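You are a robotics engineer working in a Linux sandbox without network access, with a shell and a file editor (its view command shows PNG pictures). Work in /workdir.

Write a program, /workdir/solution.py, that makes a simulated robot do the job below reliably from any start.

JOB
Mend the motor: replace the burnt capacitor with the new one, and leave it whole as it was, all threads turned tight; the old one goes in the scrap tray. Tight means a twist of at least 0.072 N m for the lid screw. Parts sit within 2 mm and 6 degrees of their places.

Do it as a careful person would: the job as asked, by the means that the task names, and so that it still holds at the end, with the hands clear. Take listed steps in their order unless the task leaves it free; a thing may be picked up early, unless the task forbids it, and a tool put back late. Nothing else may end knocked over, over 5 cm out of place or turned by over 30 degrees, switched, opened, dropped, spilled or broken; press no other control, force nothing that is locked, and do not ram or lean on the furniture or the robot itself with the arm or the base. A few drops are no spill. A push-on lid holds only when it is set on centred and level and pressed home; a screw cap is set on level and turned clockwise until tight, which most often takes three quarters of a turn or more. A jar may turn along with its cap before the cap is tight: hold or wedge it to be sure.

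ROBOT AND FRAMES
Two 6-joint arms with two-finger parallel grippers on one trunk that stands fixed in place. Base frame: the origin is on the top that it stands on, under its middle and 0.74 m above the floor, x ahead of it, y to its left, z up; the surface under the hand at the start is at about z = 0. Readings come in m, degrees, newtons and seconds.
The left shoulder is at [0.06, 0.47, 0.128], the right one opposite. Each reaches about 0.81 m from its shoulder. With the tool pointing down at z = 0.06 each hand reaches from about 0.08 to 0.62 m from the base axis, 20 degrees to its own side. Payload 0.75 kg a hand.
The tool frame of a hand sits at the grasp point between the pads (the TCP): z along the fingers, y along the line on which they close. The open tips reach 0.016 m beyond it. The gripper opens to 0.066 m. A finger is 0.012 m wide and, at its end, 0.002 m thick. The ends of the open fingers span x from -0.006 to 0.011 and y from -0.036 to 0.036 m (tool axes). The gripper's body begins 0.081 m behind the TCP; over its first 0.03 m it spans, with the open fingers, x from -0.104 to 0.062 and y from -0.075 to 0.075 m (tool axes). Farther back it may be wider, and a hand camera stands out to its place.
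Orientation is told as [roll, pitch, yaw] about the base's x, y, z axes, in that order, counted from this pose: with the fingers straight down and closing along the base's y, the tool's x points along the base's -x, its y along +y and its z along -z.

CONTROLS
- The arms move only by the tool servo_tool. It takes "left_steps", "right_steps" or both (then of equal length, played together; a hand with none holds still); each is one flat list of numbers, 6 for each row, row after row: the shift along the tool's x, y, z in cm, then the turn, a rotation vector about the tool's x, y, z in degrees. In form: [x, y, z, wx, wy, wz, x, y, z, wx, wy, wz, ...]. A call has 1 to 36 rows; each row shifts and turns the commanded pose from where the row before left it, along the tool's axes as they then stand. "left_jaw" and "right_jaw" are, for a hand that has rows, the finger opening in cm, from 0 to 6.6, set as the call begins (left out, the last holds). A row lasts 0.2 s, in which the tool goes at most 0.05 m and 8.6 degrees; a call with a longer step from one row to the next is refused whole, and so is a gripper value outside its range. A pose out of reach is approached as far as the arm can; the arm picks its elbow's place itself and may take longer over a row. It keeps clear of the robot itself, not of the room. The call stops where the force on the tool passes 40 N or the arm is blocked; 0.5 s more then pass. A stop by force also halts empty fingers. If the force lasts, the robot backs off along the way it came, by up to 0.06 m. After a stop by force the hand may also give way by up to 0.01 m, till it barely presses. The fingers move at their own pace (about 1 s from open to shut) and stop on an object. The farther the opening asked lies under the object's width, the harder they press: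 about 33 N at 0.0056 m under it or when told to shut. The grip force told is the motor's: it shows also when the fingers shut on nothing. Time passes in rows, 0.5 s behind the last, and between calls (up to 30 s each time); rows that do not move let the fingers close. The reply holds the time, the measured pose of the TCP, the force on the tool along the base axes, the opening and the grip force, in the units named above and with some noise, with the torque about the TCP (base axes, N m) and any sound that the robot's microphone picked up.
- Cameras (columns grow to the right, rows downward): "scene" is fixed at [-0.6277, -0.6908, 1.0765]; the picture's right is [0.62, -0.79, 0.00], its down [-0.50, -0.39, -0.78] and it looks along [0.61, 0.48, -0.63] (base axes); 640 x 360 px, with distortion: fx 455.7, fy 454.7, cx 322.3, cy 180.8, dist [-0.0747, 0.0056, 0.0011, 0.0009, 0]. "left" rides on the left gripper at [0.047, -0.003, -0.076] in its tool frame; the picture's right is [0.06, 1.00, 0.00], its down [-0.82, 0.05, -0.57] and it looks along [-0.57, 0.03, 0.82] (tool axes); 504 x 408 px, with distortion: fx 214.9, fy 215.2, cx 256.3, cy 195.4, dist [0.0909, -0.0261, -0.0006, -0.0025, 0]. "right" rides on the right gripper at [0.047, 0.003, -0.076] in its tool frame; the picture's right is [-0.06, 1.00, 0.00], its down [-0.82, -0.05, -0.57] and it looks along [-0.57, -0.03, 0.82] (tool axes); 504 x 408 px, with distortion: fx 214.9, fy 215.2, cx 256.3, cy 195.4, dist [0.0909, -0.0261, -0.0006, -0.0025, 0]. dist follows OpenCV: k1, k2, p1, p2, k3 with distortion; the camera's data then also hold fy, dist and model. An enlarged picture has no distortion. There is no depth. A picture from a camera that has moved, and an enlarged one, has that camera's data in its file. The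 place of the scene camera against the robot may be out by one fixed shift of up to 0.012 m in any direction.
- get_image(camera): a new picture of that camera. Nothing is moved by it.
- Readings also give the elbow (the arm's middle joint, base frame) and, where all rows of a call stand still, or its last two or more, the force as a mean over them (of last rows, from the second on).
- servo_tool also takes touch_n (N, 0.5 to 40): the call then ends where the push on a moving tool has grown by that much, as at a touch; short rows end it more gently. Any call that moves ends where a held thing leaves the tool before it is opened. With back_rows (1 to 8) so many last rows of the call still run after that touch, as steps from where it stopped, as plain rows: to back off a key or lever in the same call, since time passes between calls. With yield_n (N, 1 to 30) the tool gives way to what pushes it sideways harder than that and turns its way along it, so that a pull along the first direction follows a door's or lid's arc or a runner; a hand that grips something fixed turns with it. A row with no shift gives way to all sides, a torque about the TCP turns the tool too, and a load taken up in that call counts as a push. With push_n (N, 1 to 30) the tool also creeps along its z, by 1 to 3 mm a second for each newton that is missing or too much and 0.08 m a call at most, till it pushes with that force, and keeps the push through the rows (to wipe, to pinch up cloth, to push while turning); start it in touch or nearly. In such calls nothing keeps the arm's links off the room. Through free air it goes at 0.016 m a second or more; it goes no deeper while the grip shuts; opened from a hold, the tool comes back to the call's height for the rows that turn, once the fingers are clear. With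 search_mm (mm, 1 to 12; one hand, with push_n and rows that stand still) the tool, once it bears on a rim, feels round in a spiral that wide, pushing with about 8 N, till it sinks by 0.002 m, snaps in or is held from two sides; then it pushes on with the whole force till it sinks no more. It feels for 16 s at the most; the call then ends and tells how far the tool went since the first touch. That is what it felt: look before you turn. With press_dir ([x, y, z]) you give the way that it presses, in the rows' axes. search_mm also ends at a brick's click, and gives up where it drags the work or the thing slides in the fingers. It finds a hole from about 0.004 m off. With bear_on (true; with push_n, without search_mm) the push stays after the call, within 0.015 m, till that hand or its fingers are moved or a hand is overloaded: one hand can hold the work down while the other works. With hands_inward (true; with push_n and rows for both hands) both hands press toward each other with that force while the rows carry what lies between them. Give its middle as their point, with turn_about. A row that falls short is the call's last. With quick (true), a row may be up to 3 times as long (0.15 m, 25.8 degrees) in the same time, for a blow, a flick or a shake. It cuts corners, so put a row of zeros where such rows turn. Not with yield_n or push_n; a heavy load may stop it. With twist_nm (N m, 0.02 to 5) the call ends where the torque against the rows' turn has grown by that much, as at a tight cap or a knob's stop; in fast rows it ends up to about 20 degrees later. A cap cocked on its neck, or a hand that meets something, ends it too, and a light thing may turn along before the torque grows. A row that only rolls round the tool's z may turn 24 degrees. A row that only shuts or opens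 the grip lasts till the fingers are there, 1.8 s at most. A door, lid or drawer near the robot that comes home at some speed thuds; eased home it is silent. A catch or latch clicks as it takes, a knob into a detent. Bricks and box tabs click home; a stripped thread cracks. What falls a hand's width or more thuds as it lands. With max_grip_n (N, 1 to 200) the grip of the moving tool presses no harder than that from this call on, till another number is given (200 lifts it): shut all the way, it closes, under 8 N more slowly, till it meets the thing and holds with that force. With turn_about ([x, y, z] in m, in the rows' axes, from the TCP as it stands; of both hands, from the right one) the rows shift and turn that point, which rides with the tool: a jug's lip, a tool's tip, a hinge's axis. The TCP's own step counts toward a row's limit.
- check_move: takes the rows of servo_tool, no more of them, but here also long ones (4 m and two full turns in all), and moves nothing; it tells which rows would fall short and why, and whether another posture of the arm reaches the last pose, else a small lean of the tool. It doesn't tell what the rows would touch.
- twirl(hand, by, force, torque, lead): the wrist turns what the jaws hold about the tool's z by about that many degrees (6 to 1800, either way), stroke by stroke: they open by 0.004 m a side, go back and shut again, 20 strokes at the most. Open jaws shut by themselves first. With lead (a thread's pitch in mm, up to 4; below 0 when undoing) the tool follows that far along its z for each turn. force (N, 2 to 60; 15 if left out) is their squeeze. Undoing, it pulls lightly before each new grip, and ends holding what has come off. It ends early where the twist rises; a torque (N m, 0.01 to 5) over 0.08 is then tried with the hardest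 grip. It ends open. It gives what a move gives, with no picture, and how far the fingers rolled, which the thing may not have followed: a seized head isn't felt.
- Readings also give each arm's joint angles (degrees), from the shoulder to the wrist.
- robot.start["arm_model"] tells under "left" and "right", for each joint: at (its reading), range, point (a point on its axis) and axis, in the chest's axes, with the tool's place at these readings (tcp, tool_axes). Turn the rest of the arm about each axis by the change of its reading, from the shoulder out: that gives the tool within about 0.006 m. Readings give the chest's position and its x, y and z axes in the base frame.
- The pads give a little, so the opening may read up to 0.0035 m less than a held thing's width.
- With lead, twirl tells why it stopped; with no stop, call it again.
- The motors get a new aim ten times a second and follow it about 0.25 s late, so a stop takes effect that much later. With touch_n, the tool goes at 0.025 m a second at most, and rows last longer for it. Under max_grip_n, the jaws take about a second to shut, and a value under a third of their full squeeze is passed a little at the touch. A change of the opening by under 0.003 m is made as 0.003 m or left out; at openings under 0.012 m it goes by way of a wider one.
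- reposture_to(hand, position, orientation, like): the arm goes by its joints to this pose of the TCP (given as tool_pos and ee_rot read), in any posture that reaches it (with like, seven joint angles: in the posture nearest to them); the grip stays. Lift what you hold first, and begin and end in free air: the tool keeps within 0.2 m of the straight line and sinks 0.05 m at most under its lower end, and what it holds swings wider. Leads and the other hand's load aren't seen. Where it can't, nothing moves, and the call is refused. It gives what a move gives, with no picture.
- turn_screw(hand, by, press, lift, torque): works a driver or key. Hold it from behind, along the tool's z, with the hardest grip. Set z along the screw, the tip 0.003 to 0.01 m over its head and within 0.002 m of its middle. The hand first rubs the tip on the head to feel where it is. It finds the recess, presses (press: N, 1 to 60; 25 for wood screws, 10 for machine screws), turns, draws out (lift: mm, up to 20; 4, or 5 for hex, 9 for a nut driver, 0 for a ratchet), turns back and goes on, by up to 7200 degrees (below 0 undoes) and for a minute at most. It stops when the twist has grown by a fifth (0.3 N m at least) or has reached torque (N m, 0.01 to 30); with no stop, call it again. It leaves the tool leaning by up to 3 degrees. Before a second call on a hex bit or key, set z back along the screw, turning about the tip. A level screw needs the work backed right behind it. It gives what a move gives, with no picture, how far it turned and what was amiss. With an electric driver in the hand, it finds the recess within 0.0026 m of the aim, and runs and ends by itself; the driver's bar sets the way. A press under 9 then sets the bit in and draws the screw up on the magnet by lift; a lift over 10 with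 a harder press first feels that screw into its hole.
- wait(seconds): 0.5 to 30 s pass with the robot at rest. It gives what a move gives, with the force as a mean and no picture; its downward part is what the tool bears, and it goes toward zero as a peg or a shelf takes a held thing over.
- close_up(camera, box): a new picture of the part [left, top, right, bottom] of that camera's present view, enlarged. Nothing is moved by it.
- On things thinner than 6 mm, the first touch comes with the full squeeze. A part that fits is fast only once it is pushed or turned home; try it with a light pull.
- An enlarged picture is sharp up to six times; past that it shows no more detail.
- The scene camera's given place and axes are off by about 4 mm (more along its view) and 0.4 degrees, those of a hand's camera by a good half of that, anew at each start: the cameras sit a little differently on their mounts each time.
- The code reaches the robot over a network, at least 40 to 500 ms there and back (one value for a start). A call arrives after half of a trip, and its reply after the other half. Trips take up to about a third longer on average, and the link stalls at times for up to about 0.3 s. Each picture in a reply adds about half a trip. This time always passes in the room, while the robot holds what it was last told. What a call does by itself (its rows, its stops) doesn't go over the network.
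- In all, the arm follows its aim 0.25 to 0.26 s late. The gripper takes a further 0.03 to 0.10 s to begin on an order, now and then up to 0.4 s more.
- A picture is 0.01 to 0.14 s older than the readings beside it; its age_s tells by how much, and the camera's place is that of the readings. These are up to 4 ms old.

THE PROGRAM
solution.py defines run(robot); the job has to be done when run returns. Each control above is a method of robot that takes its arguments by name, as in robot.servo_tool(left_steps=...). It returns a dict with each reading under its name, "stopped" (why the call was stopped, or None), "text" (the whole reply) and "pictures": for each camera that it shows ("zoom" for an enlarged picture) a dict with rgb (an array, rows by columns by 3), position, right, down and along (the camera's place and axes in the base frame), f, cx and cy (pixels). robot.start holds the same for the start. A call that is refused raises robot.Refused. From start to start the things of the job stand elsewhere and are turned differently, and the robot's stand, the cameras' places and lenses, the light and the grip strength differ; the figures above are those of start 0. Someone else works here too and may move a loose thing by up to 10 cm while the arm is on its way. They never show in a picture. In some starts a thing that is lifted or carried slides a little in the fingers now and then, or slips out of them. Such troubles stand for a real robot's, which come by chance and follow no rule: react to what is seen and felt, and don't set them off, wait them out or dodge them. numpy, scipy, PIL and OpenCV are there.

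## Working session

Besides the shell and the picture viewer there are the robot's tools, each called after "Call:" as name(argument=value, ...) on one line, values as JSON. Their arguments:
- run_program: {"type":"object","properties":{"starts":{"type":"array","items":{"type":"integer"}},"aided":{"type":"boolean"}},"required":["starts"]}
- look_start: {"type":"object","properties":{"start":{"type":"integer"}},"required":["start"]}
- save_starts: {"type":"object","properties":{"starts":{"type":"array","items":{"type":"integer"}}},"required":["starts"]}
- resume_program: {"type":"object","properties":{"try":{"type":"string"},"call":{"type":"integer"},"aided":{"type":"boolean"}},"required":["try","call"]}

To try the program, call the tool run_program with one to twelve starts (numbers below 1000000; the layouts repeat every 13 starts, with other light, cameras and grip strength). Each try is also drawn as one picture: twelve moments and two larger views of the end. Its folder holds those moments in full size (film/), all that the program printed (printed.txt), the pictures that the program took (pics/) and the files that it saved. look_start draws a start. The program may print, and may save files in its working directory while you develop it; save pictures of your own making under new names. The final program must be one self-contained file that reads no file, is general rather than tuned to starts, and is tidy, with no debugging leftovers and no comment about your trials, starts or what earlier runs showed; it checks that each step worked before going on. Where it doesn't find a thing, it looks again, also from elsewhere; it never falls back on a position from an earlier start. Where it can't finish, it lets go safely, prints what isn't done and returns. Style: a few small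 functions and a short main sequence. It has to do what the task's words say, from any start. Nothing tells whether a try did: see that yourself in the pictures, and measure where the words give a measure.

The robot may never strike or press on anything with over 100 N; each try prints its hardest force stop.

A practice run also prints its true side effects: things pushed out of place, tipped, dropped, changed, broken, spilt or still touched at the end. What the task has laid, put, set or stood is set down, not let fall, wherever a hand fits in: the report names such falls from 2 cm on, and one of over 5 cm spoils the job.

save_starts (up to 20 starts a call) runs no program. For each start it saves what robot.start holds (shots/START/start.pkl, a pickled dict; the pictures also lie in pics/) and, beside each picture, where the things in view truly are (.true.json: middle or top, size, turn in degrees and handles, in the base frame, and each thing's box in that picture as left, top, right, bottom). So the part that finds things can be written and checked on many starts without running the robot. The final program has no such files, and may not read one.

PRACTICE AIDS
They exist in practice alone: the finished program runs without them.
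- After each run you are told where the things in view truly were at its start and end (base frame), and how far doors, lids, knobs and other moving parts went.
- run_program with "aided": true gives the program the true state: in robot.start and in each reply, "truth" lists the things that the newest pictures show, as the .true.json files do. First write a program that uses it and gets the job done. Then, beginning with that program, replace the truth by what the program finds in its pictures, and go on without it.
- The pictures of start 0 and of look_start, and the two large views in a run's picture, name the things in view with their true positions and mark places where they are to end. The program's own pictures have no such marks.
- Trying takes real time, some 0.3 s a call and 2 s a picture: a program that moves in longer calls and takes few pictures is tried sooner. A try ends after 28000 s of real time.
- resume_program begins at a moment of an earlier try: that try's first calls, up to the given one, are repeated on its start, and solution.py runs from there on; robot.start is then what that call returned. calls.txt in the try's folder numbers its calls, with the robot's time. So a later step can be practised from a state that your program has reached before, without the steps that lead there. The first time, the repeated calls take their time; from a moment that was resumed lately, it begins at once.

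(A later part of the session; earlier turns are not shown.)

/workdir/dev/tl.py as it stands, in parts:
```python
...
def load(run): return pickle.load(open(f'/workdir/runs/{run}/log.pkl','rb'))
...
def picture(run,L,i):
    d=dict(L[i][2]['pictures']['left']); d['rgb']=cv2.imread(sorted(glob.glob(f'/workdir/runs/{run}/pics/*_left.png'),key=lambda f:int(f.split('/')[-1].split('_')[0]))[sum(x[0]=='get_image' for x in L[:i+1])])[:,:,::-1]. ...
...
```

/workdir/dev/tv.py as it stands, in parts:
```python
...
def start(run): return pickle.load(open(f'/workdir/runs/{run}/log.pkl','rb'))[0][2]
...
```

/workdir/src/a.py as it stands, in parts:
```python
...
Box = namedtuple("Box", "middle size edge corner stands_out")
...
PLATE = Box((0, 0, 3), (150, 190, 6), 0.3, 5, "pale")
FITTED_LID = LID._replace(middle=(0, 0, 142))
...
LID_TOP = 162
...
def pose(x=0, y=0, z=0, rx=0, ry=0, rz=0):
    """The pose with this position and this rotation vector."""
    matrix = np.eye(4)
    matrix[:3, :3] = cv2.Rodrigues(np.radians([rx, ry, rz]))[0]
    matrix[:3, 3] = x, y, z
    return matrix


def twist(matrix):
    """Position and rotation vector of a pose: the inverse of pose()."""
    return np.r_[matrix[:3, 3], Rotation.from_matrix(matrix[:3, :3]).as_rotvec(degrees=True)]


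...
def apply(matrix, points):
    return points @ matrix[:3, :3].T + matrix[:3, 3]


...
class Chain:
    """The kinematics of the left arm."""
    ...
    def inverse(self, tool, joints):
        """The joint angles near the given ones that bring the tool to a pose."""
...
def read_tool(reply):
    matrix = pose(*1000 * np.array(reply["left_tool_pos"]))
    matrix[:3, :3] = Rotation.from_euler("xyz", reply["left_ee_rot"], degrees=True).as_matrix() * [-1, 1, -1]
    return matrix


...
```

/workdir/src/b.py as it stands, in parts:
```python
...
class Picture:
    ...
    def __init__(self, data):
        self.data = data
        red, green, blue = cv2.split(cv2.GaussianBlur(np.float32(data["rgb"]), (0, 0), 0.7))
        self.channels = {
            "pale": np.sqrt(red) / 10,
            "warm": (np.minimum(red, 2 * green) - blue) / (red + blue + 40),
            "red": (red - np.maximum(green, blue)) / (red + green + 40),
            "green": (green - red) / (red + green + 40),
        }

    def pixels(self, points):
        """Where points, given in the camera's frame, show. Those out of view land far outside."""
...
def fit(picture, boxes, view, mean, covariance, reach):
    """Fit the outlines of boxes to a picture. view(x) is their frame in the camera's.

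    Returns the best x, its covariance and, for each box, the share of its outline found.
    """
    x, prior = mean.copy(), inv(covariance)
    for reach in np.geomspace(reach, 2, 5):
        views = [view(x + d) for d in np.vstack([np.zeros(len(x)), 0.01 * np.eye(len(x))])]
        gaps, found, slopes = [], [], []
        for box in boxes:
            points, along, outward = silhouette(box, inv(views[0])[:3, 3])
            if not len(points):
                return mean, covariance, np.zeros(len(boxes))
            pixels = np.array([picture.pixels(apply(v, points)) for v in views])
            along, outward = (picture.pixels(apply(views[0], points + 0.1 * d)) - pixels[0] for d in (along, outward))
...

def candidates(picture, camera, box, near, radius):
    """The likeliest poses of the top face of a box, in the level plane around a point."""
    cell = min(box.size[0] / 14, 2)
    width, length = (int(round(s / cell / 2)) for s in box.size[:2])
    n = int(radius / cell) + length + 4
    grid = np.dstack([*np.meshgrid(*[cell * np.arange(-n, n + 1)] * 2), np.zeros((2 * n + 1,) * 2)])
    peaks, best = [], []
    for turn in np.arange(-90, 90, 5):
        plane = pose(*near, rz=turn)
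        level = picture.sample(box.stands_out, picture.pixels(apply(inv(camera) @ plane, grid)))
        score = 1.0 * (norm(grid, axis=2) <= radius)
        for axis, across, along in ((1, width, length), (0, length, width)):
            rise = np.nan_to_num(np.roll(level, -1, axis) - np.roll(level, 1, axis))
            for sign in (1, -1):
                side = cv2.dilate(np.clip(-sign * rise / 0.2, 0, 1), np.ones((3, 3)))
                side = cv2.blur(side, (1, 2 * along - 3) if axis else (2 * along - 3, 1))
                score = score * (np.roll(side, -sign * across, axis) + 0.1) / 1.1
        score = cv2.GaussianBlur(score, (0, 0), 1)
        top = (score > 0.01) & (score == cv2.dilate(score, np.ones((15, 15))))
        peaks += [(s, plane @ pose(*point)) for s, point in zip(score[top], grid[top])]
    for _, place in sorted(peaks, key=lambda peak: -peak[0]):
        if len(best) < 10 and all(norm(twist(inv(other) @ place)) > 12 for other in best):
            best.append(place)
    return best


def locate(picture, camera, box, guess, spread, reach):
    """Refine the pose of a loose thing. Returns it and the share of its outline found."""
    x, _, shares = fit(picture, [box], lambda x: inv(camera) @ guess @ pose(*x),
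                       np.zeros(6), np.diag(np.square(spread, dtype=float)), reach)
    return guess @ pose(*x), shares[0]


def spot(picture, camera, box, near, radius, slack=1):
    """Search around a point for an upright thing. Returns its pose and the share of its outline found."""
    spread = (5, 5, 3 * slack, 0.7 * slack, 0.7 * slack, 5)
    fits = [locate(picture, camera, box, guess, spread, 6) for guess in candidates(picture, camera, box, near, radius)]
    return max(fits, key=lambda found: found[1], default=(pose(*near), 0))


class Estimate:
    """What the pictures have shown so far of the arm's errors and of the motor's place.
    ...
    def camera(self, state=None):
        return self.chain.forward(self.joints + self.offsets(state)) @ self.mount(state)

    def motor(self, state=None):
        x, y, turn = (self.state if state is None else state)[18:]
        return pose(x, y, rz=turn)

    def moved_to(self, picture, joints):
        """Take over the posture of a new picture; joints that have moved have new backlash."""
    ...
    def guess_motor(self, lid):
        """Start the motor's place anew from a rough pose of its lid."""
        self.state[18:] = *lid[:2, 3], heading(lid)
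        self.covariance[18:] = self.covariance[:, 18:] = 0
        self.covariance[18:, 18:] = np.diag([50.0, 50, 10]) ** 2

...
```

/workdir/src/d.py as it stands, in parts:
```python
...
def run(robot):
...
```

```bash
cd /workdir && cat src/d.py; cat mk.sh; cat dev/wrap.py; cat dev/tl.py
```

```text
# ---------------------------------------------------------------- finding things

def find_motor(arm):
    """Find the motor, and learn the arm's errors from views of it with the wrist rolled."""
    estimate = arm.estimate
    arm.rise(300, jaw=WIDE_OPEN)
    for x, y in ((160, 150), (180, 70), (160, 240)):
        arm.move(grip(x, y, 320))
        picture = arm.look()
        estimate.guess_motor(spot(picture, arm.camera(), LID, (x, y - 40, LID_TOP), 200, slack=4)[0])
        if estimate.update(picture, [FITTED_LID], 8, need=0.6):
            arm.move(arm.at_motor(0, 50, 260))
            if estimate.update(arm.look(), [FITTED_LID, PLATE], 12, need=0.6):
                break
    else:
        raise Unfinished("the motor was not found")
    arm.move(arm.at_motor(0, 0, 240))
    for angle in (WRIST_REST, -105, 75, 155):
        arm.roll_to(angle)
        estimate.update(arm.look(), [FITTED_LID, PLATE], 8, need=(0.6, 0))
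    arm.roll_to(WRIST_REST)


def find(arm, name, box, near, view):
    """Search for a thing around a place, then go to its `view` till it is seen to stay put."""
    for shift in ((0, 0, 0), (0, 40, 80), (70, 0, 60), (0, -60, 60), (0, 100, 100)):
        place = pose(*shift) @ near
        for _ in range(4):
            arm.travel(pose(*place[:3, 3]) @ view)
            found, share = spot(arm.look(), arm.camera(), box, (*place[:2, 3], near[2, 3]), 130)
            if share < 0.55:
                break
            if norm(found[:3, 3] - place[:3, 3]) < 25:
                return pose(*found[:2, 3], near[2, 3], rz=heading(found))
            place = found
    raise Unfinished(f"the {name} was not found")


def held_pose(arm, box, held):
    """Measure the pose of the held thing in the tool's frame anew."""
    found, share = locate(arm.look(), arm.estimate.mount(), box, held, (1.5, 2.5, 2.5, 1.5, 1, 1.5), 8)
    return found


def colours(arm, picture, channel, place, half_width, half_length):
    """The values of a colour channel on a level patch around a place."""
    x, y = np.meshgrid(np.arange(-half_width, half_width + 1, 2), np.arange(-half_length, half_length + 1, 2))
    return picture.sample(channel, picture.pixels(apply(inv(arm.camera()) @ place, np.dstack([x, y, 0 * x]))))


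def free_place(arm):
    """A bare patch of table beside the motor, to park the lid on."""
    arm.travel(arm.at_motor(90, -70, 260), WIDE_OPEN)
    picture = arm.look()
    for x, y in ((145, -90), (145, -50), (200, -70), (145, 0), (220, 0)):
        place = arm.estimate.motor() @ pose(x, y)
        green = colours(arm, picture, "green", place, 50, 75)
        if np.mean(abs(green - np.nanmedian(green)) > 0.12) < 0.03:
            return raised(place, LID.size[2])
    raise Unfinished("there is no room to put the lid down")


# ---------------------------------------------------------------- handling

def take(arm, box, place, hold):
    """Grip a thing that is near `place` with the tool at `hold` on it. Returns its pose in the tool."""
    arm.travel(arm.above(place @ hold, 35), WIDE_OPEN)
    found, share = locate(arm.look(), arm.camera(), box, place, (3, 3, 1.5, 0.5, 0.5, 2), 8)
    if share < 0.5:
        raise Unfinished("a part is not where it was seen")
    arm.settle(arm.above(found @ hold, 28), 1)
    arm.sink((found @ hold)[2, 3])
    arm.jaw(0)
    if abs(arm.opening() + 1 - box.size[0]) > 2.5:
        raise Unfinished("the fingers did not get hold of a part")
    return inv(arm.tool()) @ found


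def release(arm):
    arm.jaw(min(arm.opening() + 14, WIDE_OPEN))


def set_down(arm, target):
    """Lower what is held till it rests near the target, and let go."""
    arm.travel(raised(target, 25))
    for _ in range(3):
        arm.move(raised(target, -15), step=3, touch_n=6)
        if arm.tool()[2, 3] < target[2, 3] + 6:
            return release(arm)
    raise Unfinished("something is in the way of a part that is set down")


def withdraw(arm):
    """Let go and rise clear. What hangs in the fingers is first lowered till it rests."""
    if arm.opening() > 12 and arm.reply["left_grasp_force"] > 10:
        arm.move(raised(arm.tool(), 20 - arm.tool()[2, 3]), step=7, touch_n=14)
    release(arm)
    arm.rise(LID_TOP + 55, step=8)
    arm.roll_to(WRIST_REST)


def attempt(step, arm, *arguments):
    """Do a step; if it fails, start it afresh, three times at most."""
    for _ in range(2):
        try:
            return step(arm, *arguments)
        except Unfinished as problem:
            print(f"{step.__name__}: {problem}; trying again")
            withdraw(arm)
    return step(arm, *arguments)


# ---------------------------------------------------------------- screws

RUBBING = 0.015  # N m: the friction of the wrist, and of the fingertips on the lid


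def reach_screw(arm, y, wrist):
    """Put the open fingers around the head of a screw, their tips on the lid."""
    arm.travel(arm.at_motor(0, y, LID_TOP + 45), WIDE_OPEN)
    arm.estimate.update(arm.look(), [FITTED_LID, PLATE], 5, need=(0.25, 0))
    arm.roll_to(wrist, jaw=18)
    turn = heading(inv(arm.estimate.motor()) @ arm.tool() @ inv(grip(0, 0, 0)))
    if not arm.land(arm.at_motor(0, y, LID_TOP + FINGER_TIPS, turn)):
        raise Unfinished("the lid was not felt beside a screw")
    arm.estimate.touched(arm.joints(), LID_TOP + FINGER_TIPS)


def check_grip(arm):
    if not 6 < arm.opening() < 10:
        raise Unfinished("the fingers missed a screw")


def stroke(arm, start, end, **options):
    """Grip a screw's head with the wrist at `start` and turn towards `end`. Returns how far it went."""
    arm.roll_to(start, jaw=17)
    arm.roll_to(end, jaw=0, **options)
    check_grip(arm)
    return abs(arm.joints()[5] - start)


def wrench(arm, start):
    """Turn a screw on in short steps while the fingers slip on it. Returns the twist that it bears."""
    arm.roll_to(start, jaw=17)
    arm.lean(7)
    arm.roll_to(start - 4, jaw=0, step=2)
    twists = []
    for _ in range(16):
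        arm.send((0, 0, 0, 0, 0, 1.5))
        twists.append(arm.torque())
    check_grip(arm)
    arm.lean(2)
    return np.mean(twists) - RUBBING


def undo_screw(arm, y):
    """Unscrew a screw fully; it stays in its hole in the lid."""
    reach_screw(arm, y, -STROKE)
    for _ in range(6):
        stroke(arm, -STROKE, STROKE)
    withdraw(arm)


def tighten_screw(arm, y):
    """Run a screw in fast till it resists, then turn it slowly till it bears the full twist."""
    reach_screw(arm, y, STROKE)
    for _ in range(20):
        if stroke(arm, STROKE, -STROKE, twist_nm=0.06) < 25 and wrench(arm, 100) > TIGHT / 2.5:
            borne = np.mean([wrench(arm, start) for start in (10, -80)])
            if borne < TIGHT:
                break
            print(f"A lid screw bears {borne:.3f} N m.")
            return withdraw(arm)
    raise Unfinished("a lid screw is not tight")


# ---------------------------------------------------------------- lid and capacitors

LID_HOLD = grip(0, 20, -11)
CAPACITOR_HOLD = grip(0, -2.5, -4, tilt=-12)


def undo_screws(arm):
    for y in SCREWS_Y:
        attempt(undo_screw, arm, y)


def look_at_lid(arm):
    """The pose of the lid on the motor, or None if it is not there."""
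    arm.travel(arm.at_motor(0, 30, 230), WIDE_OPEN)
    picture = arm.look()
    arm.estimate.update(picture, [PLATE], 5, need=0.3)
    lid, share = locate(picture, arm.camera(), LID, arm.estimate.motor() @ pose(z=LID_TOP), (4, 4, 4, 3, 3, 3), 10)
    return lid if share > 0.55 else None


def park_lid(arm, place):
    """Lift the lid with its loose screws off the motor and put it down."""
    lid = look_at_lid(arm)
    if lid is None:
        return
    held = take(arm, LID, lid, LID_HOLD)
    height = arm.tool()[2, 3]
    arm.move(raised(arm.tool(), 14), step=2)
    if arm.tool()[2, 3] < height + 7:
        withdraw(arm)
        undo_screws(arm)
        raise Unfinished("the lid did not come off")
    set_down(arm, place @ inv(held))


def scrap_old_capacitor(arm):
    arm.travel(arm.at_motor(0, -10, 215), WIDE_OPEN)
    arm.estimate.update(arm.look(), [PLATE, TERMINALS], 5, need=(0.3, 0))
    take(arm, CAPACITOR, arm.estimate.motor() @ pose(*CAPACITOR_SEAT), CAPACITOR_HOLD)
    arm.move(raised(arm.tool(), 36), step=2)
    tray = find(arm, "scrap tray", TRAY, arm.estimate.motor() @ pose(30, 220, 30), grip(0, 0, 200))
    set_down(arm, grip(*tray[:2, 3], 33))
    arm.rise(130)
    arm.jaw(WIDE_OPEN)
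    covered = np.mean(colours(arm, arm.look(), "red", raised(tray, -15), 44, 44) < 0.3)
    if not 0.04 < covered < 0.4:
        raise Unfinished("the old capacitor is not seen in the scrap tray")


def plug_in(arm, held):
    """Feel the pins of the held capacitor into the socket."""
    seat = arm.estimate.motor() @ pose(*CAPACITOR_SEAT)
    for _ in range(4):
        arm.travel(raised(seat, 25) @ inv(held))
        held = held_pose(arm, CAPACITOR, held)
        target = raised(seat, 6) @ inv(held)
        arm.settle(arm.above(target, 10), 0.7)
        arm.sink(target[2, 3] - 6)
        down = (-arm.tool()[2, :3]).tolist()
        arm.send(np.zeros((5, 6)), push_n=15, search_mm=4, press_dir=down)
        if not arm.reports("commanded pose is now the measured"):
            arm.send(np.zeros((5, 6)), push_n=1, press_dir=down)
        arm.lean(24)
        arm.lean(0)
        if "snap" in arm.heard or (arm.tool() @ held)[2, 3] < seat[2, 3] + 5:
            return release(arm)
    raise Unfinished("the new capacitor did not go into its socket")


def press_home(arm):
    """Press on the capacitor with the shut fingertips, harder each time, till it snaps in."""
    arm.rise(CAPACITOR_SEAT[2] + FINGER_TIPS + 20, step=8)
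    arm.jaw(0)
    for force in (36, 50, 65, 75):
        arm.land(raised(arm.at_motor(*CAPACITOR_SEAT), FINGER_TIPS + 2))
        arm.lean(force)
        arm.lean(0)
        if "snap" in arm.heard:
            return
    raise Unfinished("the new capacitor did not snap home")


def take_new_capacitor(arm):
    arm.jaw(WIDE_OPEN)
    near = arm.estimate.motor() @ pose(16, -183, RACK_TOP)
    held = take(arm, CAPACITOR, find(arm, "new capacitor", CAPACITOR, near, grip(0, 5, 70, tilt=-12)), CAPACITOR_HOLD)
    arm.move(raised(arm.tool(), 25), step=4)
    return held


def fit_new_capacitor(arm):
    held = attempt(take_new_capacitor, arm)
    arm.heard = ""
    plug_in(arm, held)
    if "snap" not in arm.heard:
        press_home(arm)
    withdraw(arm)


def refit_lid(arm, place):
    """Hold the lid just over its seat, so that the loose screws hang free, and let it settle."""
    lid = look_at_lid(arm)
    if lid is None:
        lid = find(arm, "lid", LID, place, grip(0, 20, 110))
    held = take(arm, LID, lid, LID_HOLD)
    seat = arm.estimate.motor() @ pose(z=LID_TOP)
    arm.move(raised(arm.tool(), 14), step=3)
    arm.travel(raised(seat, 30) @ inv(held))
    target = raised(seat, 6.5) @ inv(held_pose(arm, LID, held))
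    arm.settle(arm.above(target, 10), 0.6)
    arm.sink(target[2, 3])
    release(arm)
    lid = look_at_lid(arm)
    if lid is None or np.any(abs(twist(inv(seat) @ lid)) > (1.7, 1.7, 3, 3, 3, 1.3)):
        raise Unfinished("the lid does not sit on its box")


def run(robot):
    arm = Arm(robot)
    try:
        find_motor(arm)
        undo_screws(arm)
        place = free_place(arm)
        attempt(park_lid, arm, place)
        scrap_old_capacitor(arm)
        fit_new_capacitor(arm)
        attempt(refit_lid, arm, place)
        for y in SCREWS_Y:
            attempt(tighten_screw, arm, y)
    except (Unfinished, robot.Refused) as problem:
        print("Not done:", problem)
        withdraw(arm)
    arm.rise(280)
#!/bin/sh
cd /workdir; cat src/a.py src/b.py src/c.py src/d.py $1 dev/wrap.py > solution.py; python3 -c "import solution"


# ======== development harness
import pickle as _pk, traceback as _tb, functools as _ft
np.set_printoptions(precision=2,suppress=True,linewidth=200)
_LOG=[]; _NOTES=[]; _EST=[]
def _slim(r):
    r=dict(r)
    if 'pictures' in r: r['pictures']={k:{a:b for a,b in p.items() if a!='rgb'} for k,p in r['pictures'].items()}
    return r
def note(*a): _NOTES.append('#%d '%(len(_LOG)-1)+' '.join(str(x) for x in a))
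class _Robot:
    def __init__(s,r): s._r=r; s.start=r.start; s.Refused=r.Refused; _LOG.append(('start',{},_slim(r.start)))
    def __getattr__(s,n):
        def f(**k):
            r=getattr(s._r,n)(**k); _LOG.append((n,k,_slim(r)))
            x=' | '.join(x for x in r['text'].split('\n') if not x.startswith(('stops so far','left_','right_','chest','t:','left joints','right joints','taken')))
            if x and n!='get_image': note('   TEXT',x[:260])
            return r
        return f
_ARM=[]
def _state():
    a=_ARM[0]; T=inv(a.estimate.motor())@a.tool()
    return 't%.0f %s %s F%s w%.1f'%(a.reply['t'],T[:3,3].round(1),twist(T@inv(grip(0,0,0)))[3:].round(1),a.reply['left_force'],a.opening())
def _fmt(x):
    if isinstance(x,np.ndarray) and x.shape==(4,4): return str(twist(x).round(1))
    if isinstance(x,tuple): return '('+' '.join(_fmt(y) for y in x)+')'
    if isinstance(x,float): return '%.3f'%x
    return str(x)
def _trace(owner,name,state=True):
    g=globals(); f=g[name] if owner is None else getattr(owner,name)
    @_ft.wraps(f)
    def w(*a,**k):
        n=len(_LOG); r=f(*a,**k); note(name,'(%d)'%(len(_LOG)-n),'' if r is None else _fmt(r),_state() if state else ''); return r
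    if owner is None: g[name]=w
    else: setattr(owner,name,w)
_fit=fit
def fit(picture,boxes,view,mean,covariance,*a,**k):
    r=_fit(picture,boxes,view,mean,covariance,*a,**k)
    _EST.append((len(_LOG)-1,[tuple(b) for b in boxes],view(mean),view(r[0]),r[2]))
    note('  fit',[b.size[0] for b in boxes],r[2].round(2),'moved',twist(inv(view(mean))@view(r[0])).round(1)); return r
_init=Arm.__init__
def _i(s,*a): _init(s,*a); _ARM[:]=[s]
Arm.__init__=_i
for _n in ('settle','sink','jaw'): _trace(Arm,_n)
for _n in ('spot','held_pose','find_near','find','free_place','wrench','look_at_lid'):
    if _n in globals(): _trace(None,_n,False)
for _n in ('find_motor','take','set_down','push_down','reach_screw','stroke','undo_screw','tighten_screw','park_lid','plug_in','press_home','scrap_old_capacitor','fit_new_capacitor','refit_lid'):
    if _n in globals(): _trace(None,_n)
_col=colours
def colours(*a):
    r=_col(*a); note('colours',a[2],np.nanpercentile(r,[2,5,10,20,30,50,90]),'<0.3: %.2f'%np.mean(r<0.3)); return r
_run=run
def run(robot):
    try: (dev_run if 'dev_run' in globals() else _run)(_Robot(robot))
    except Exception as e:
        note(_tb.format_exc()); print('EXC',repr(e)[:150])
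    finally:
        e=_ARM[0].estimate if _ARM else None
        if e: note('state',e.state)
        open('notes.txt','w').write('\n'.join(_NOTES)+'\n'); _pk.dump((_LOG,_EST),open('log.pkl','wb'))
import pickle,sys,time,glob,cv2
exec(open('/workdir/src/a.py').read()+open('/workdir/src/b.py').read())
sys.path.insert(0,'/workdir'); from tile import tile
np.set_printoptions(precision=2,suppress=True,linewidth=190)
def load(run): return pickle.load(open(f'/workdir/runs/{run}/log.pkl','rb'))
def truth(r,name): return [([round(1000*c) for c in t['centre']],round(t['yaw']),t['tilt']) for t in r.get('truth',[]) if name in t['name'] and 'centre' in t]
def picture(run,L,i):
    d=dict(L[i][2]['pictures']['left']); d['rgb']=cv2.imread(sorted(glob.glob(f'/workdir/runs/{run}/pics/*_left.png'),key=lambda f:int(f.split('/')[-1].split('_')[0]))[sum(x[0]=='get_image' for x in L[:i+1])])[:,:,::-1].copy(); return Picture(d)
def draw(p,items,s=2,crop=None,label=''):
    im=cv2.resize(p.data['rgb'][:,:,::-1],None,fx=s,fy=s,interpolation=cv2.INTER_CUBIC)
    for box,V,*c in items:
        for u in p.pixels(apply(V,silhouette(Box(*box),inv(V)[:3,3])[0])):
            if abs(u).max()<3000: cv2.circle(im,tuple(np.round(((u+.5)*s-.5)*16).astype(int)),14,c[0] if c else (255,0,255),-1,cv2.LINE_AA,4)
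    im=im if crop is None else im[crop[1]*s:crop[3]*s,crop[0]*s:crop[2]*s].copy()
    cv2.putText(im,label,(4,16),0,0.55,(0,255,255),1); return im
def show(run,i,crop=None,s=2):
    L,E=load(run); it=[(b,e[3]) for e in E if e[0]==i for b in e[1]]
    return draw(picture(run,L,i),it,s,crop,f'{run[-6:]} #{i}')
def calls(run,a,b,name='lid screw',step=1):
    L,E=load(run)
    for i in range(a,b,step):
        n,k,r=L[i]
        if 'left_tool_pos' in r: print(i,n[:5],r['t'],np.round(np.array(r['left_tool_pos'])*1000,1),r['left_joint angles'],r['left_force'],r['left_ft_torque'][2],round(r['left_gripper_width']*1000,1),truth(r,name))
def strokes(run,after=0):
    L,E=load(run); y0=truth(L[0][2],'box lid') ; y0=y0[0][0][1] if y0 else 100
    o=[]; prev=None
    for i,(n,k,r) in enumerate(L):
        if n=='get_image' and o: print('  ',*o); o=[]
        if i>after and n=='servo_tool' and k.get('left_jaw')==0 and len(k['left_steps'])>6:
            p=np.array(r['left_tool_pos'])*1000; s=truth(r,'lid screw'); s=min(s,key=lambda t:abs(t[0][1]-p[1])) if s else ([0,0,0],0,0)
            if not o: o.append('#%d %s:'%(i,'A' if p[1]>y0 else 'B')); z0=L[i-1][2]['left_tool_pos'][2]*1000
            st=r['stopped'] or ''
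            o.append('%s%d%s(%d/%d,%+.1f,w%.1f)'%('s' if abs(k['left_steps'][-1])<5 else 'F',prev-r['left_joint angles'][6],'*' if 'torque' in st else '!' if st else '',s[1],s[0][2],p[2]-z0,r['left_gripper_width']*1000))
        if 'left_joint angles' in r: prev=r['left_joint angles'][6]
    if o: print('  ',*o)
```

```bash
cd /workdir && ls runs | tail -30; cat dev/cap.py; cat runs/042_306/notes.txt 2>/dev/null | cut -c1-170 | head -70
```

```text
036_start216
036_start217
036_start218
036_start219
036_start220
036_start221
037_start211
038_start212
038_start215
038_start220
039_start215
039_start220
040_start212
040_start215
040_start220
041_start213
041_start215
041_start220
042_start300
042_start301
042_start302
042_start303
042_start304
042_start305
042_start306
042_start307
042_start308
042_start309
042_start310
042_start311
exec(open('/workdir/dev/tl.py').read())
import re,os
def vec(s): return np.array(s.split(),float)
R=[]
for d in sorted(sum([glob.glob('runs/%s_*'%a) for a in sys.argv[1:]],[])):
    N=open(d+'/notes.txt').read().split('\n'); L,E=load(d[5:])
    k=[i for i,l in enumerate(N) if 'held_pose' in l and 'fit [20]' in N[i-1]]
    if not k: continue
    k=k[0]; tk=[l for l in N[:k] if ' take (' in l][-1]
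    h0=pose(*vec(re.findall(r'\[(.*?)\]',tk)[0])); h1=pose(*vec(re.findall(r'\[(.*?)\]',N[k])[0]))
    l=[l for l in N[k:] if ' settle ' in l][0]; i=int(re.match(r'#(\d+)',l)[1]); p,r=map(vec,re.findall(r'\[(.*?)\]',l)[:2])
    T=pose(*p,*r)@grip(0,0,0); y0=truth(L[0][2],'box lid')[0][0][1]
    t=np.array(truth(L[i][2],'new cap')[0][0])-[140,y0,0]
    e0,e1=[(T@h@[0,0,-16,1])[:3]-t for h in (h0,h1)]
    l=[l for l in N[k:] if ' sink ' in l][0]; i=int(re.match(r'#(\d+)',l)[1]); t2=np.array(truth(L[i][2],'new cap')[0][0])-[140,y0+14,140]
    ft=[re.findall(r'first touch: (\[.*?\])',l) for l in N[k:] if 'first touch' in l]
    print(d[5:],'take err',e0.round(1),'in-hand err',e1.round(1),re.findall(r'\] \[(.*?)\]',N[k-1])[0],'landed at',t2,ft[0] if ft else ''); R.append(np.r_[e0,e1,t2])
print(np.mean(R,0),np.std(R,0))
```

```bash
cd /workdir && sed -i 's|"warm": (np.minimum(red, 2 \* green) - blue) / (red + blue + 40),|"warm": (np.minimum(red, 2 * green) - blue) / 220,|' src/b.py && grep -n '"warm"' src/b.py; grep -v TEXT runs/042_start306/notes.txt | cut -c1-170 | head -120
```

```text
11:            "warm": (np.minimum(red, 2 * green) - blue) / 220,
#3   fit [56] [0.96] moved [-0.1  0.9  3.4  1.5  0.7 -0.5]
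#3   fit [56] [0.18] moved [ 1.6 -4.8 -2.7 -0.3 -0.   2.1]
#3   fit [56] [0.41] moved [-1.8 -1.8  2.5  1.1  0.1  3.8]
#3   fit [56] [0.3] moved [-0.4  0.8  0.9 -0.  -0.3 -1.9]
#3   fit [56] [0.32] moved [-2.8 -0.9 -0.2  0.2 -1.4 -7.3]
#3   fit [56] [0.21] moved [-2.5  4.1  2.6 -0.3  0.5 -1. ]
#3   fit [56] [0.22] moved [-2.2 -1.9  3.3  0.7 -0.2 -1.9]
#3   fit [56] [0.24] moved [-0.9 -2.7 -2.  -1.4  0.2 -2.7]
#3   fit [56] [0.09] moved [ 0.  -0.3  0.2  0.1  0.  -1.5]
#3   fit [56] [0.19] moved [-2.5  3.   4.2  3.1  0.4 -7.3]
#3 spot (0) ([137.9 106.9 165.4   1.5   0.7  -0.5] 0.965) 
#3   fit [56] [0.96] moved [-1.5  2.1  3.1  0.6  0.5  0.1]
#6   fit [56, 150] [0.93 0.8 ] moved [-0.7 -0.5 -0.9 -0.3  0.1  0.1]
#10   fit [56, 150] [0.89 0.53] moved [-0.3 -0.8  0.   0.  -0.1 -0. ]
#13   fit [56, 150] [0.51 0.05] moved [ 2.2 -0.8 -0.2 -0.1 -0.1  0.1]
#16   fit [56, 150] [0.62 0.12] moved [-0.3 -0.6  0.6 -0.1 -0.4 -0.1]
#19   fit [56, 150] [0.89 0.52] moved [ 5.  -5.5 -0.3  0.1  0.2  0.3]
#20 find_motor (20)  t24 [ -2.9   2.1 241.6] [-0.4 -0.  -1.4] F[-1.0, 4.0, -2.4] w66.1
#24   fit [56, 150] [0.93 0.79] moved [-1.9 -0.8 -0.7  0.   0.2 -0. ]
#30 settle (4)  t35 [  0.3  46.1 186. ] [   0.2   -1.9 -139.3] F[0.7, 2.0, 0.0] w18.2
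#34 sink (4) True t38 [  0.4  44.1 179.2] [   0.1   -0.2 -139.3] F[-0.3, -1.4, 6.7] w18.2
#34 reach_screw (14)  t38 [  0.4  44.2 178.1] [   0.1   -0.2 -139.3] F[-0.3, -1.4, 6.7] w18.2
#36 stroke (2) 309.010 t44 [  2.2  45.3 178.7] [ -0.9   0.  168.5] F[2.8, -1.8, 0.5] w8.0
#38 stroke (2) 308.691 t53 [  2.2  45.8 178.9] [ -0.9   0.  168.2] F[2.9, 1.9, 1.6] w8.0
#40 stroke (2) 309.028 t61 [  2.   45.6 179.3] [ -0.7   0.2 168.6] F[2.4, -0.5, 5.0] w8.0
#42 stroke (2) 308.968 t70 [  2.2  45.6 179.5] [ -1.1   0.4 168.4] F[1.6, 1.8, 2.1] w8.0
#44 stroke (2) 308.399 t79 [  2.   45.6 179.7] [ -0.9   0.2 167.9] F[0.7, 2.9, 4.0] w8.0
#46 stroke (2) 308.493 t88 [  1.8  45.8 179.6] [ -1.    0.2 167.9] F[2.0, 1.2, -0.1] w8.0
#47 jaw (1)  t89 [  0.4  45.2 179.6] [ -0.7   0.3 168.4] F[0.2, 0.2, 0.8] w21.7
#49 undo_screw (29)  t93 [ -0.3  44.4 215.9] [-0.1 -0.3  0.3] F[-0.1, -2.2, -1.9] w21.7
#53   fit [56, 150] [0.31 0.01] moved [ 1.6 -0.1  0.3 -0.  -0.   0.1]
#66 settle (11)  t111 [  1.4 -47.5 186.4] [  -0.3   -2.4 -142.2] F[0.1, -2.1, -0.9] w18.2
#71 sink (5) True t115 [  1.6 -48.4 177. ] [  -0.    -0.1 -142.2] F[-0.3, -2.2, 6.5] w18.2
#71 reach_screw (22)  t115 [  1.5 -48.3 177.7] [  -0.    -0.1 -142.2] F[-0.3, -2.2, 6.5] w18.2
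#74 jaw (1)  t122 [ 10.5 -49.3 178.4] [ -1.8   1.2 167.4] F[7.5, -4.4, -2.7] w12.5
#80   fit [56, 150] [0.31 0.02] moved [ 1.2  0.   0.1 -0.  -0.1  0. ]
#84 settle (2)  t136 [  0.3 -44.8 186.5] [  -0.2   -1.8 -143. ] F[-0.3, 1.0, 0.4] w18.2
#89 sink (5) True t140 [ -0.3 -45.8 177.7] [  -0.3   -0.  -142.9] F[-0.4, 0.5, 2.6] w18.2
#89 reach_screw (13)  t140 [ -0.4 -45.7 177.9] [  -0.3   -0.  -142.9] F[-0.4, 0.5, 2.6] w18.2
#91 stroke (2) 309.179 t146 [ -3.4 -46.8 178.5] [  0.6   0.5 166. ] F[-1.0, -2.5, 5.3] w8.0
#93 stroke (2) 308.632 t155 [ -3.1 -46.5 178.4] [  0.3   0.6 165.4] F[-1.7, -1.4, 1.6] w8.0
#95 stroke (2) 308.648 t164 [ -3.1 -46.2 178.8] [  0.4   0.7 165.5] F[-2.4, -1.5, 2.6] w8.0
#97 stroke (2) 309.116 t172 [ -3.3 -46.8 179.2] [  0.3   0.9 165.9] F[-1.0, -3.1, -0.4] w8.0
#99 stroke (2) 308.532 t181 [ -2.9 -45.6 179.1] [  0.4   0.5 165.4] F[-0.3, -2.2, 0.8] w8.0
#101 stroke (2) 308.335 t190 [ -2.9 -45.7 179.2] [  0.4   0.5 165.2] F[-1.1, -2.0, 0.4] w8.0
#102 jaw (1)  t191 [ -1.5 -45.7 179.2] [  0.1   0.5 165.9] F[-0.5, 0.5, -0.3] w21.7
#104 undo_screw (28)  t194 [ -0.1 -45.7 217. ] [-0.1  0.  -2.3] F[-1.0, 2.4, 0.2] w21.7
#107 colours green [0.22 0.23 0.23 0.24 0.24 0.25 0.26] <0.3: 1.00
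#107 free_place (3) [293.3  14.7  40.    0.    0.    2.4] 
#110   fit [150] [0.79] moved [-1.5  0.1  0.2  0.   0.1 -0. ]
#110   fit [56] [0.91] moved [-0.6 -0.5  0.7  0.9 -0.7 -0.3]
#110 look_at_lid (3) [144.1  98.1 162.7   0.9  -0.7   2.2] 
#114   fit [56] [0.93] moved [-1.3 -0.1 -0.9 -0.5  0.3 -0.2]
#116 settle (2)  t206 [ -2.8  22.6 178.9] [-3.8 -1.2 -0.4] F[0.0, 2.0, -0.4] w65.7
#123 sink (7) False t212 [ -0.4  19.8 149.9] [ 0.8 -0.6 -0.6] F[0.5, -0.3, -0.2] w65.7
#124 jaw (1)  t213 [  0.4  19.8 150. ] [ 0.7 -0.6 -0.5] F[0.7, 1.2, 0.7] w55.1
#124 take (14) [-20.2  -2.  -12.1 127.3 127.2   0.6] t213 [  0.4  19.8 150. ] [ 0.7 -0.6 -0.5] F[0.7, 1.2, 0.7] w55.1
#130 jaw (1)  t225 [147.3 -67.   27.1] [ 0.8 -0.1 -0.1] F[-0.9, 1.3, -0.4] w66.1
#130 set_down (5)  t225 [147.3 -67.   27.1] [ 0.8 -0.1 -0.1] F[-0.9, 1.3, -0.4] w66.1
#130 park_lid (23)  t225 [147.3 -67.   27.1] [ 0.8 -0.1 -0.1] F[-0.9, 1.3, -0.4] w66.1
#135   fit [150, 34] [0.49 0.8 ] moved [-2.5 -0.3  0.2 -0.   0.1 -0.1]
#139   fit [20] [0.86] moved [-2.1 -0.2  0.6  0.   0.1 -0.3]
#145 settle (6)  t241 [ -2.8  12.9 180.5] [-16.5  -0.6  -0.1] F[-0.8, 1.7, 0.5] w66.1
#152 sink (7) False t247 [ -1.9  11.2 152.6] [-12.    0.2  -0.3] F[-0.2, 1.1, -0.7] w66.1
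#153 jaw (1)  t248 [  0.4  11.1 152.8] [-12.1   0.1   0. ] F[2.3, -1.4, -0.5] w18.6
#153 take (18) [   1.9   -2.4   -4.3 -120.5 -121.2   12.8] t248 [  0.4  11.1 152.8] [-12.1   0.1   0. ] F[2.3, -1.4, -0.5] w18.6
#158   fit [100] [0.62] moved [-1.1  1.6  2.  -0.  -0.1 -2.4]
#158   fit [100] [0.34] moved [ -7.   -0.1  -0.8  -0.    0.1 -11.7]
#158   fit [100] [0.62] moved [-4.2 -5.   2.  -0.1 -0.1 12.4]
#158   fit [100] [0.27] moved [ -8.7   8.   -0.5   0.1   0.2 -20. ]
#158   fit [100] [0.09] moved [-0.  -0.  -0.1 -0.   0.   4.4]
#158   fit [100] [0.08] moved [ 2.6  1.6 -0.5  0.  -0.  -1.9]
#158   fit [100] [0.07] moved [ 0.3 -0.2 -0.4  0.   0.   2.7]
#158   fit [100] [0.35] moved [ 4.3  3.5 -0.9  0.  -0.1 -2.2]
#158   fit [100] [0.07] moved [-3.  -1.1 -0.2  0.   0.  -1.8]
#158   fit [100] [0.06] moved [-0.5 -0.9 -0.2  0.  -0.  -0.3]
#158 spot (0) ([210.2 353.3  32.   -0.   -0.1  -7.4] 0.615) 
#161   fit [100] [0.79] moved [ 0.2 -0.3  1.6  0.1 -0.  -2.3]
#161   fit [100] [0.8] moved [-3.8  4.3  1.6  0.1 -0.  12.6]
#161   fit [100] [0.79] moved [  6.    3.2   1.6   0.1  -0.  -17.2]
#161   fit [100] [0.4] moved [ 0.1  0.2  1.5 -0.  -0.  -1.8]
#161   fit [100] [0.08] moved [ 0.2  2.1  0.   0.   0.  -1.2]
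#161   fit [100] [0.08] moved [ 1.3 -2.4  0.9 -0.   0.  -1. ]
#161   fit [100] [0.07] moved [-0.   0.7  0.1 -0.   0.  -1.2]
#161   fit [100] [0.08] moved [-0.1 -3.2  0.2 -0.  -0.  -1.8]
#161   fit [100] [0.44] moved [ 0.3 -1.4 -0.1  0.  -0.  -2.3]
#161   fit [100] [0.08] moved [ 1.9  3.9  0.2  0.  -0.   1.6]
#161 spot (0) ([212.3 352.8  31.6   0.1  -0.   -7.4] 0.798) 
#161 find (7) [212.3 352.8  30.    0.    0.   -7.4] 
#165 jaw (1)  t268 [ 75.4 252.4  33.8] [ 0.4  0.8 -1.8] F[1.5, -1.3, 0.4] w32.7
#165 set_down (4)  t268 [ 75.4 252.4  33.8] [ 0.4  0.8 -1.8] F[1.5, -1.3, 0.4] w32.7
#167 jaw (1)  t270 [ 75.8 251.8 135.1] [-0.2 -0.  -1.5] F[1.8, -0.3, -1.2] w65.7
#169 colours red [0.07 0.1  0.12 0.33 0.36 0.4  0.43] <0.3: 0.16
#169 scrap_old_capacitor (39)  t271 [ 75.8 251.7 135.3] [-0.3 -0.  -1.6] F[1.1, -1.0, -1.7] w65.7
#170 jaw (1)  t272 [ 75.9 251.6 135.4] [-0.3 -0.  -1.6] F[1.8, -1.3, -2.1] w65.7
#175   fit [20] [0.99] moved [ 0.8 -1.4 -0.2  0.   0.  -2.7]
#175   fit [20] [0.87] moved [-0.4 -0.9 -0.   0.   0.1 11.7]
#175   fit [20] [1.] moved [ -0.3  -1.9  -0.2   0.   -0.  -16.7]
#175   fit [20] [0.26] moved [ 3.6 -0.4  0.1  0.  -0.   1.9]
#175   fit [20] [0.31] moved [-1.7 -5.7 -0.2 -0.  -0.  -6.9]
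#175   fit [20] [0.1] moved [ 4.1 -4.4 -0.  -0.  -0.   3.6]
#175   fit [20] [0.07] moved [ 5.7 -1.3  0.2 -0.  -0.   1.4]
#175   fit [20] [0.19] moved [-3.4  1.1 -0.1  0.1  0.  -0.1]
#175   fit [20] [0.35] moved [ 1.6 -1.6 -0.3  0.  -0.   4.8]
#175   fit [20] [0.24] moved [ 0.9 -2.8 -0.3  0.  -0.  -0. ]
#175 spot (0) ([158.6 -84.7  49.8   0.    0.    3.3] 1.000) 
#175 find (5) [158.6 -84.7  50.    0.    0.    3.3] 
#180   fit [20] [0.93] moved [-0.9 -0.1 -0.1  0.   0.  -1.1]
#183 settle (3)  t290 [   7.2 -189.4   74.2] [-14.6  -0.5   0. ] F[-0.8, 2.8, 0.4] w65.7
#191 sink (8) False t297 [   7.3 -186.2   46.1] [-11.8  -0.1  -0. ] F[-0.4, 1.7, -0.5] w65.7
#192 jaw (1)  t298 [   8.9 -185.9   46. ] [-11.8  -0.2  -0. ] F[0.6, -2.5, 1.7] w18.6
#192 take (17) [   1.5   -3.    -4.4 -121.  -121.    12.3] t298 [   8.9 -185.9   46. ] [-11.8  -0.2  -0. ] F[0.6, -2.5, 1.7] w18.6
#198   fit [20] [0.86] moved [ 0.5  2.1 -1.   0.2  0.1 -0.1]
#198 held_pose (2) [   3.8   -2.5   -3.9 -120.6 -120.9   12.4] 
#200 settle (2)  t309 [  2.4  10.7 168.5] [-13.5  -0.5  -0.2] F[0.2, -2.4, -2.2] w18.6
#204 sink (4) True t312 [  2.2   9.6 164.1] [-12.8  -0.6   0.1] F[0.2, 0.1, 2.3] w18.6
#208 jaw (1)  t328 [ -0.   12.2 157.1] [-13.9  -0.1  -0. ] F[-0.4, -1.0, 0.1] w32.7
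#208 plug_in (15)  t328 [ -0.   12.2 157.1] [-13.9  -0.1  -0. ] F[-0.4, -1.0, 0.1] w32.7
#209 jaw (1)  t329 [  0.5  12.3 156.9] [-13.8  -0.3  -0. ] F[1.7, -0.9, 1.3] w46.7
#211 fit_new_capacitor (42)  t332 [  0.4  13.6 217. ] [-13.6  -0.6   0. ] F[0.4, -1.2, -2.2] w46.7
```

```bash
cd /workdir && python3 - <<'EOF'
import re
s=open('src/b.py').read()
old=s[s.index('def fit(picture'):s.index('    for reach in np.geomspace(reach, 2, 5):')]
new='''def refine(picture, boxes, view, mean, covariance, reach, start):
    """Draw the outlines of boxes onto the edges within `reach` pixels, from one start."""
    x, prior = start.copy(), inv(covariance)
'''
s=s.replace(old,new)
s=s.replace('''def candidates(picture''','''def fit(picture, boxes, view, mean, covariance, reach, directions=3):
    """Fit the outlines of boxes to a picture. view(x) is their frame in the camera's.

    Besides the mean, it starts to both sides along the directions in which the outline is least sure.
    Returns the best x, its covariance and, for each box, the share of its outline found.
    """
    corners = boxes[0].middle + np.array(boxes[0].size) * (np.indices((2, 2, 2)).reshape(3, 8).T - 0.5)
    root = np.linalg.cholesky(covariance)
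    slopes = [(picture.pixels(apply(view(mean + 0.01 * d), corners))
               - picture.pixels(apply(view(mean), corners))).ravel() for d in root.T]
    shifts = (root @ np.linalg.svd(slopes)[0][:, :directions]).T
    fits = [refine(picture, boxes, view, mean, covariance, reach, mean + 1.5 * shift)
            for shift in (0, *shifts, *-shifts)]
    return max(fits, key=lambda found: found[2].mean() - 0.002 * norm(solve(root, found[0] - mean)) ** 2)


def candidates(picture''')
s=s.replace('''def locate(picture, camera, box, guess, spread, reach):''','''def locate(picture, camera, box, guess, spread, reach, directions=3):''')
s=s.replace('''np.zeros(6), np.diag(np.square(spread, dtype=float)), reach)''','''np.zeros(6), np.diag(np.square(spread, dtype=float)), reach, directions)''')
s=s.replace('''    fits = [locate(picture, camera, box, guess, spread, 6) for guess in candidates(picture, camera, box, near, radius)]''','''    guesses = candidates(picture, camera, box, near, radius)
    fits = [locate(picture, camera, box, guess, spread, 6, directions=0) for guess in guesses]''')
open('src/b.py','w').write(s)
EOF
cat > dev/rep.py <<'EOF'
exec(open('/workdir/dev/tl.py').read())
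from multiprocessing import Pool
def one(run):
    L,E=load(run); st=L[0][2]; ch=Chain(st); est=Estimate(ch,st); out=[]; first=True; n=0; t=time.time()
    for i,(nm,k,r) in enumerate(L):
        if nm!='get_image': continue
        p=picture(run,L,i); q=L[i-1][2]
        est.moved_to(p,ch.inverse(read_tool(q),np.array(q['left_joint angles'])[Chain.JOINTS]))
        for e in E:
            if e[0]!=i: continue
            boxes=[Box(*b) for b in e[1]]
            if boxes[0] not in (FITTED_LID,PLATE): continue
            if first: est.guess_motor(est.camera()@e[2]@pose(z=LID_TOP)); first=False
            n+=1; reach=12 if n==2 else 8 if n<7 else 5
            s,c,sh=fit(p,boxes,lambda x: inv(est.camera(x))@est.motor(x),est.state,est.covariance,reach)
            est.state,est.covariance=s,c
            V=inv(est.camera())@est.motor(); d=twist(inv(e[3]@pose(z=160))@V@pose(z=160))
            out.append('%s%s'%('/'.join('%d'%(100*x) for x in sh),'(was %s d%.1f)'%('/'.join('%d'%(100*x) for x in e[4]),norm(d[:2])) if abs(sh-e[4]).max()>0.08 or norm(d[:2])>0.6 else ''))
    return run[-3:]+' %.1fs '%(time.time()-t)+' '.join(out)
if __name__=='__main__':
    R=sorted(d[5:] for a in sys.argv[1:] for d in glob.glob('runs/%s_*'%a))
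    for o in Pool(4).map(one,R): print(o)
EOF
nproc; OMP_NUM_THREADS=1 python3 dev/rep.py 042 036
```

```text
2
210 10.0s 98 94/80 100/54 87/30 96/6 90/51 92/78 55/37 49/77 45/90 79 36/78 54/36 92/78 54/37
211 1.5s 31(was 19 d21.5) 0(was 12 d263.6) 0(was 34 d104.0)
212 6.5s 72 77/79 83/50 85/18 95/29 92/56 92/78 53/39 48/72 44/70
213 10.8s 100 92/80 98/53 90/34 98/29 100/54 89/78 52/40 48/69 47/93 79 91/78 54/40 55/38 55/40 92/78 53/41
214 10.0s 93 92/78 96/53 89/35 96/33 94/63 90/79 59/40 51/70 50/68 78 92/79 92/79 56/41 92/79 60/40
215 11.1s 91(was 90 d0.6) 91/80 84/53 81/30 98/20 100/52 92/78 52/39 52/39 48/69 47/69 79 91/78 48/37 92/78 89/78 92/78
216 9.3s 94 90/80 83/54 87/25 96/30 93/52 91/79 44/40 50/69 48/69 79 81/78 86/78 87/78
217 10.1s 96 92/79 96/53 92/21 97/37 80/53 92/78 57/40 50/71 48/70 79 91/78 56/39 56/40 59/39
218 10.1s 87 91/79 91/52 92/32 97/33 85/54 92/78 57/38 54/72 47/70 79 92/78 56/39 92/78 56/37
219 10.1s 100 91/79 100/55 88/25 96/35 100/54 91/78 55/39 58/70 50/70 79 87/78 52/39 90/78 54/39
220 6.8s 98 89/79 92/54 86/35 98/4 93/54 81/79 50/39 49/84 47/54
221 10.3s 91 90/79 93/53 89/9 95/36 90/54 92/78 54/41 48/73 44/73 78 91/78 53/38 91/78 53/39
300 9.0s 83 92/79 90/52 91/21 97/34 100/54 92/78 56/38 79 50/77 80 79 91/78 55/40
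301 9.6s 96 92/79 98/54 92/34 99/24 90/53 92/78 55/39 79 50/76 80 79 79 78 91/78 57/38
302 10.4s 95 93/79 95/53 90/25 94/30 100/53 92/78 53/39 78 78 50/88 80 79 92/78 92/78 53/39
303 9.3s 81 77/80 98/54 91/26 97/35 93/53 92/78 51/39 52/39 77 48/78 79 78 92/78 51/38
304 6.3s 95 91/79 88/53 84/28 96/29 100/53 81/78 52/38 78 48/76
305 8.3s 100 92/80 89/52 92/4 97/14 95/51 92/78 51/40 78 48/76 80 79 92/78 51/39
306 9.1s 96 92/79 89/53 89/5(was 50/5 d4.0) 93/19(was 62/12 d5.4) 96/52 92/78 51/37(was 30/1 d4.4) 53/36(was 31/1 d5.3) 78 48/80 78 78 88/78 53/37(was 31/1 d4.8)
307 8.6s 99 92/80 98/54 90/30 99/34 94/58 92/78 40/38 79 52/72 79 78 78 79 90/78 54/40 58/40
308 8.3s 98 93/79 100/53 89/35 98/29 100/54 91/78 54/40 79 49/71 79 79 92/78 51/39
309 7.0s 91 91/79 80/54 92/4(was 50/3 d3.5) 95/35 79/51 92/78 54/37 78 80 46/89 79 77 92/78 52/38
310 7.9s 97 92/79 93/53 92/10 95/31 100/52 92/78 51/37 79 48/80 78 79 92/78 51/39
311 5.5s 98 92/80 93/53 92/29 95/16 94/53 91/78 55/40 79 50/76 79 79 91/78 56/39
```

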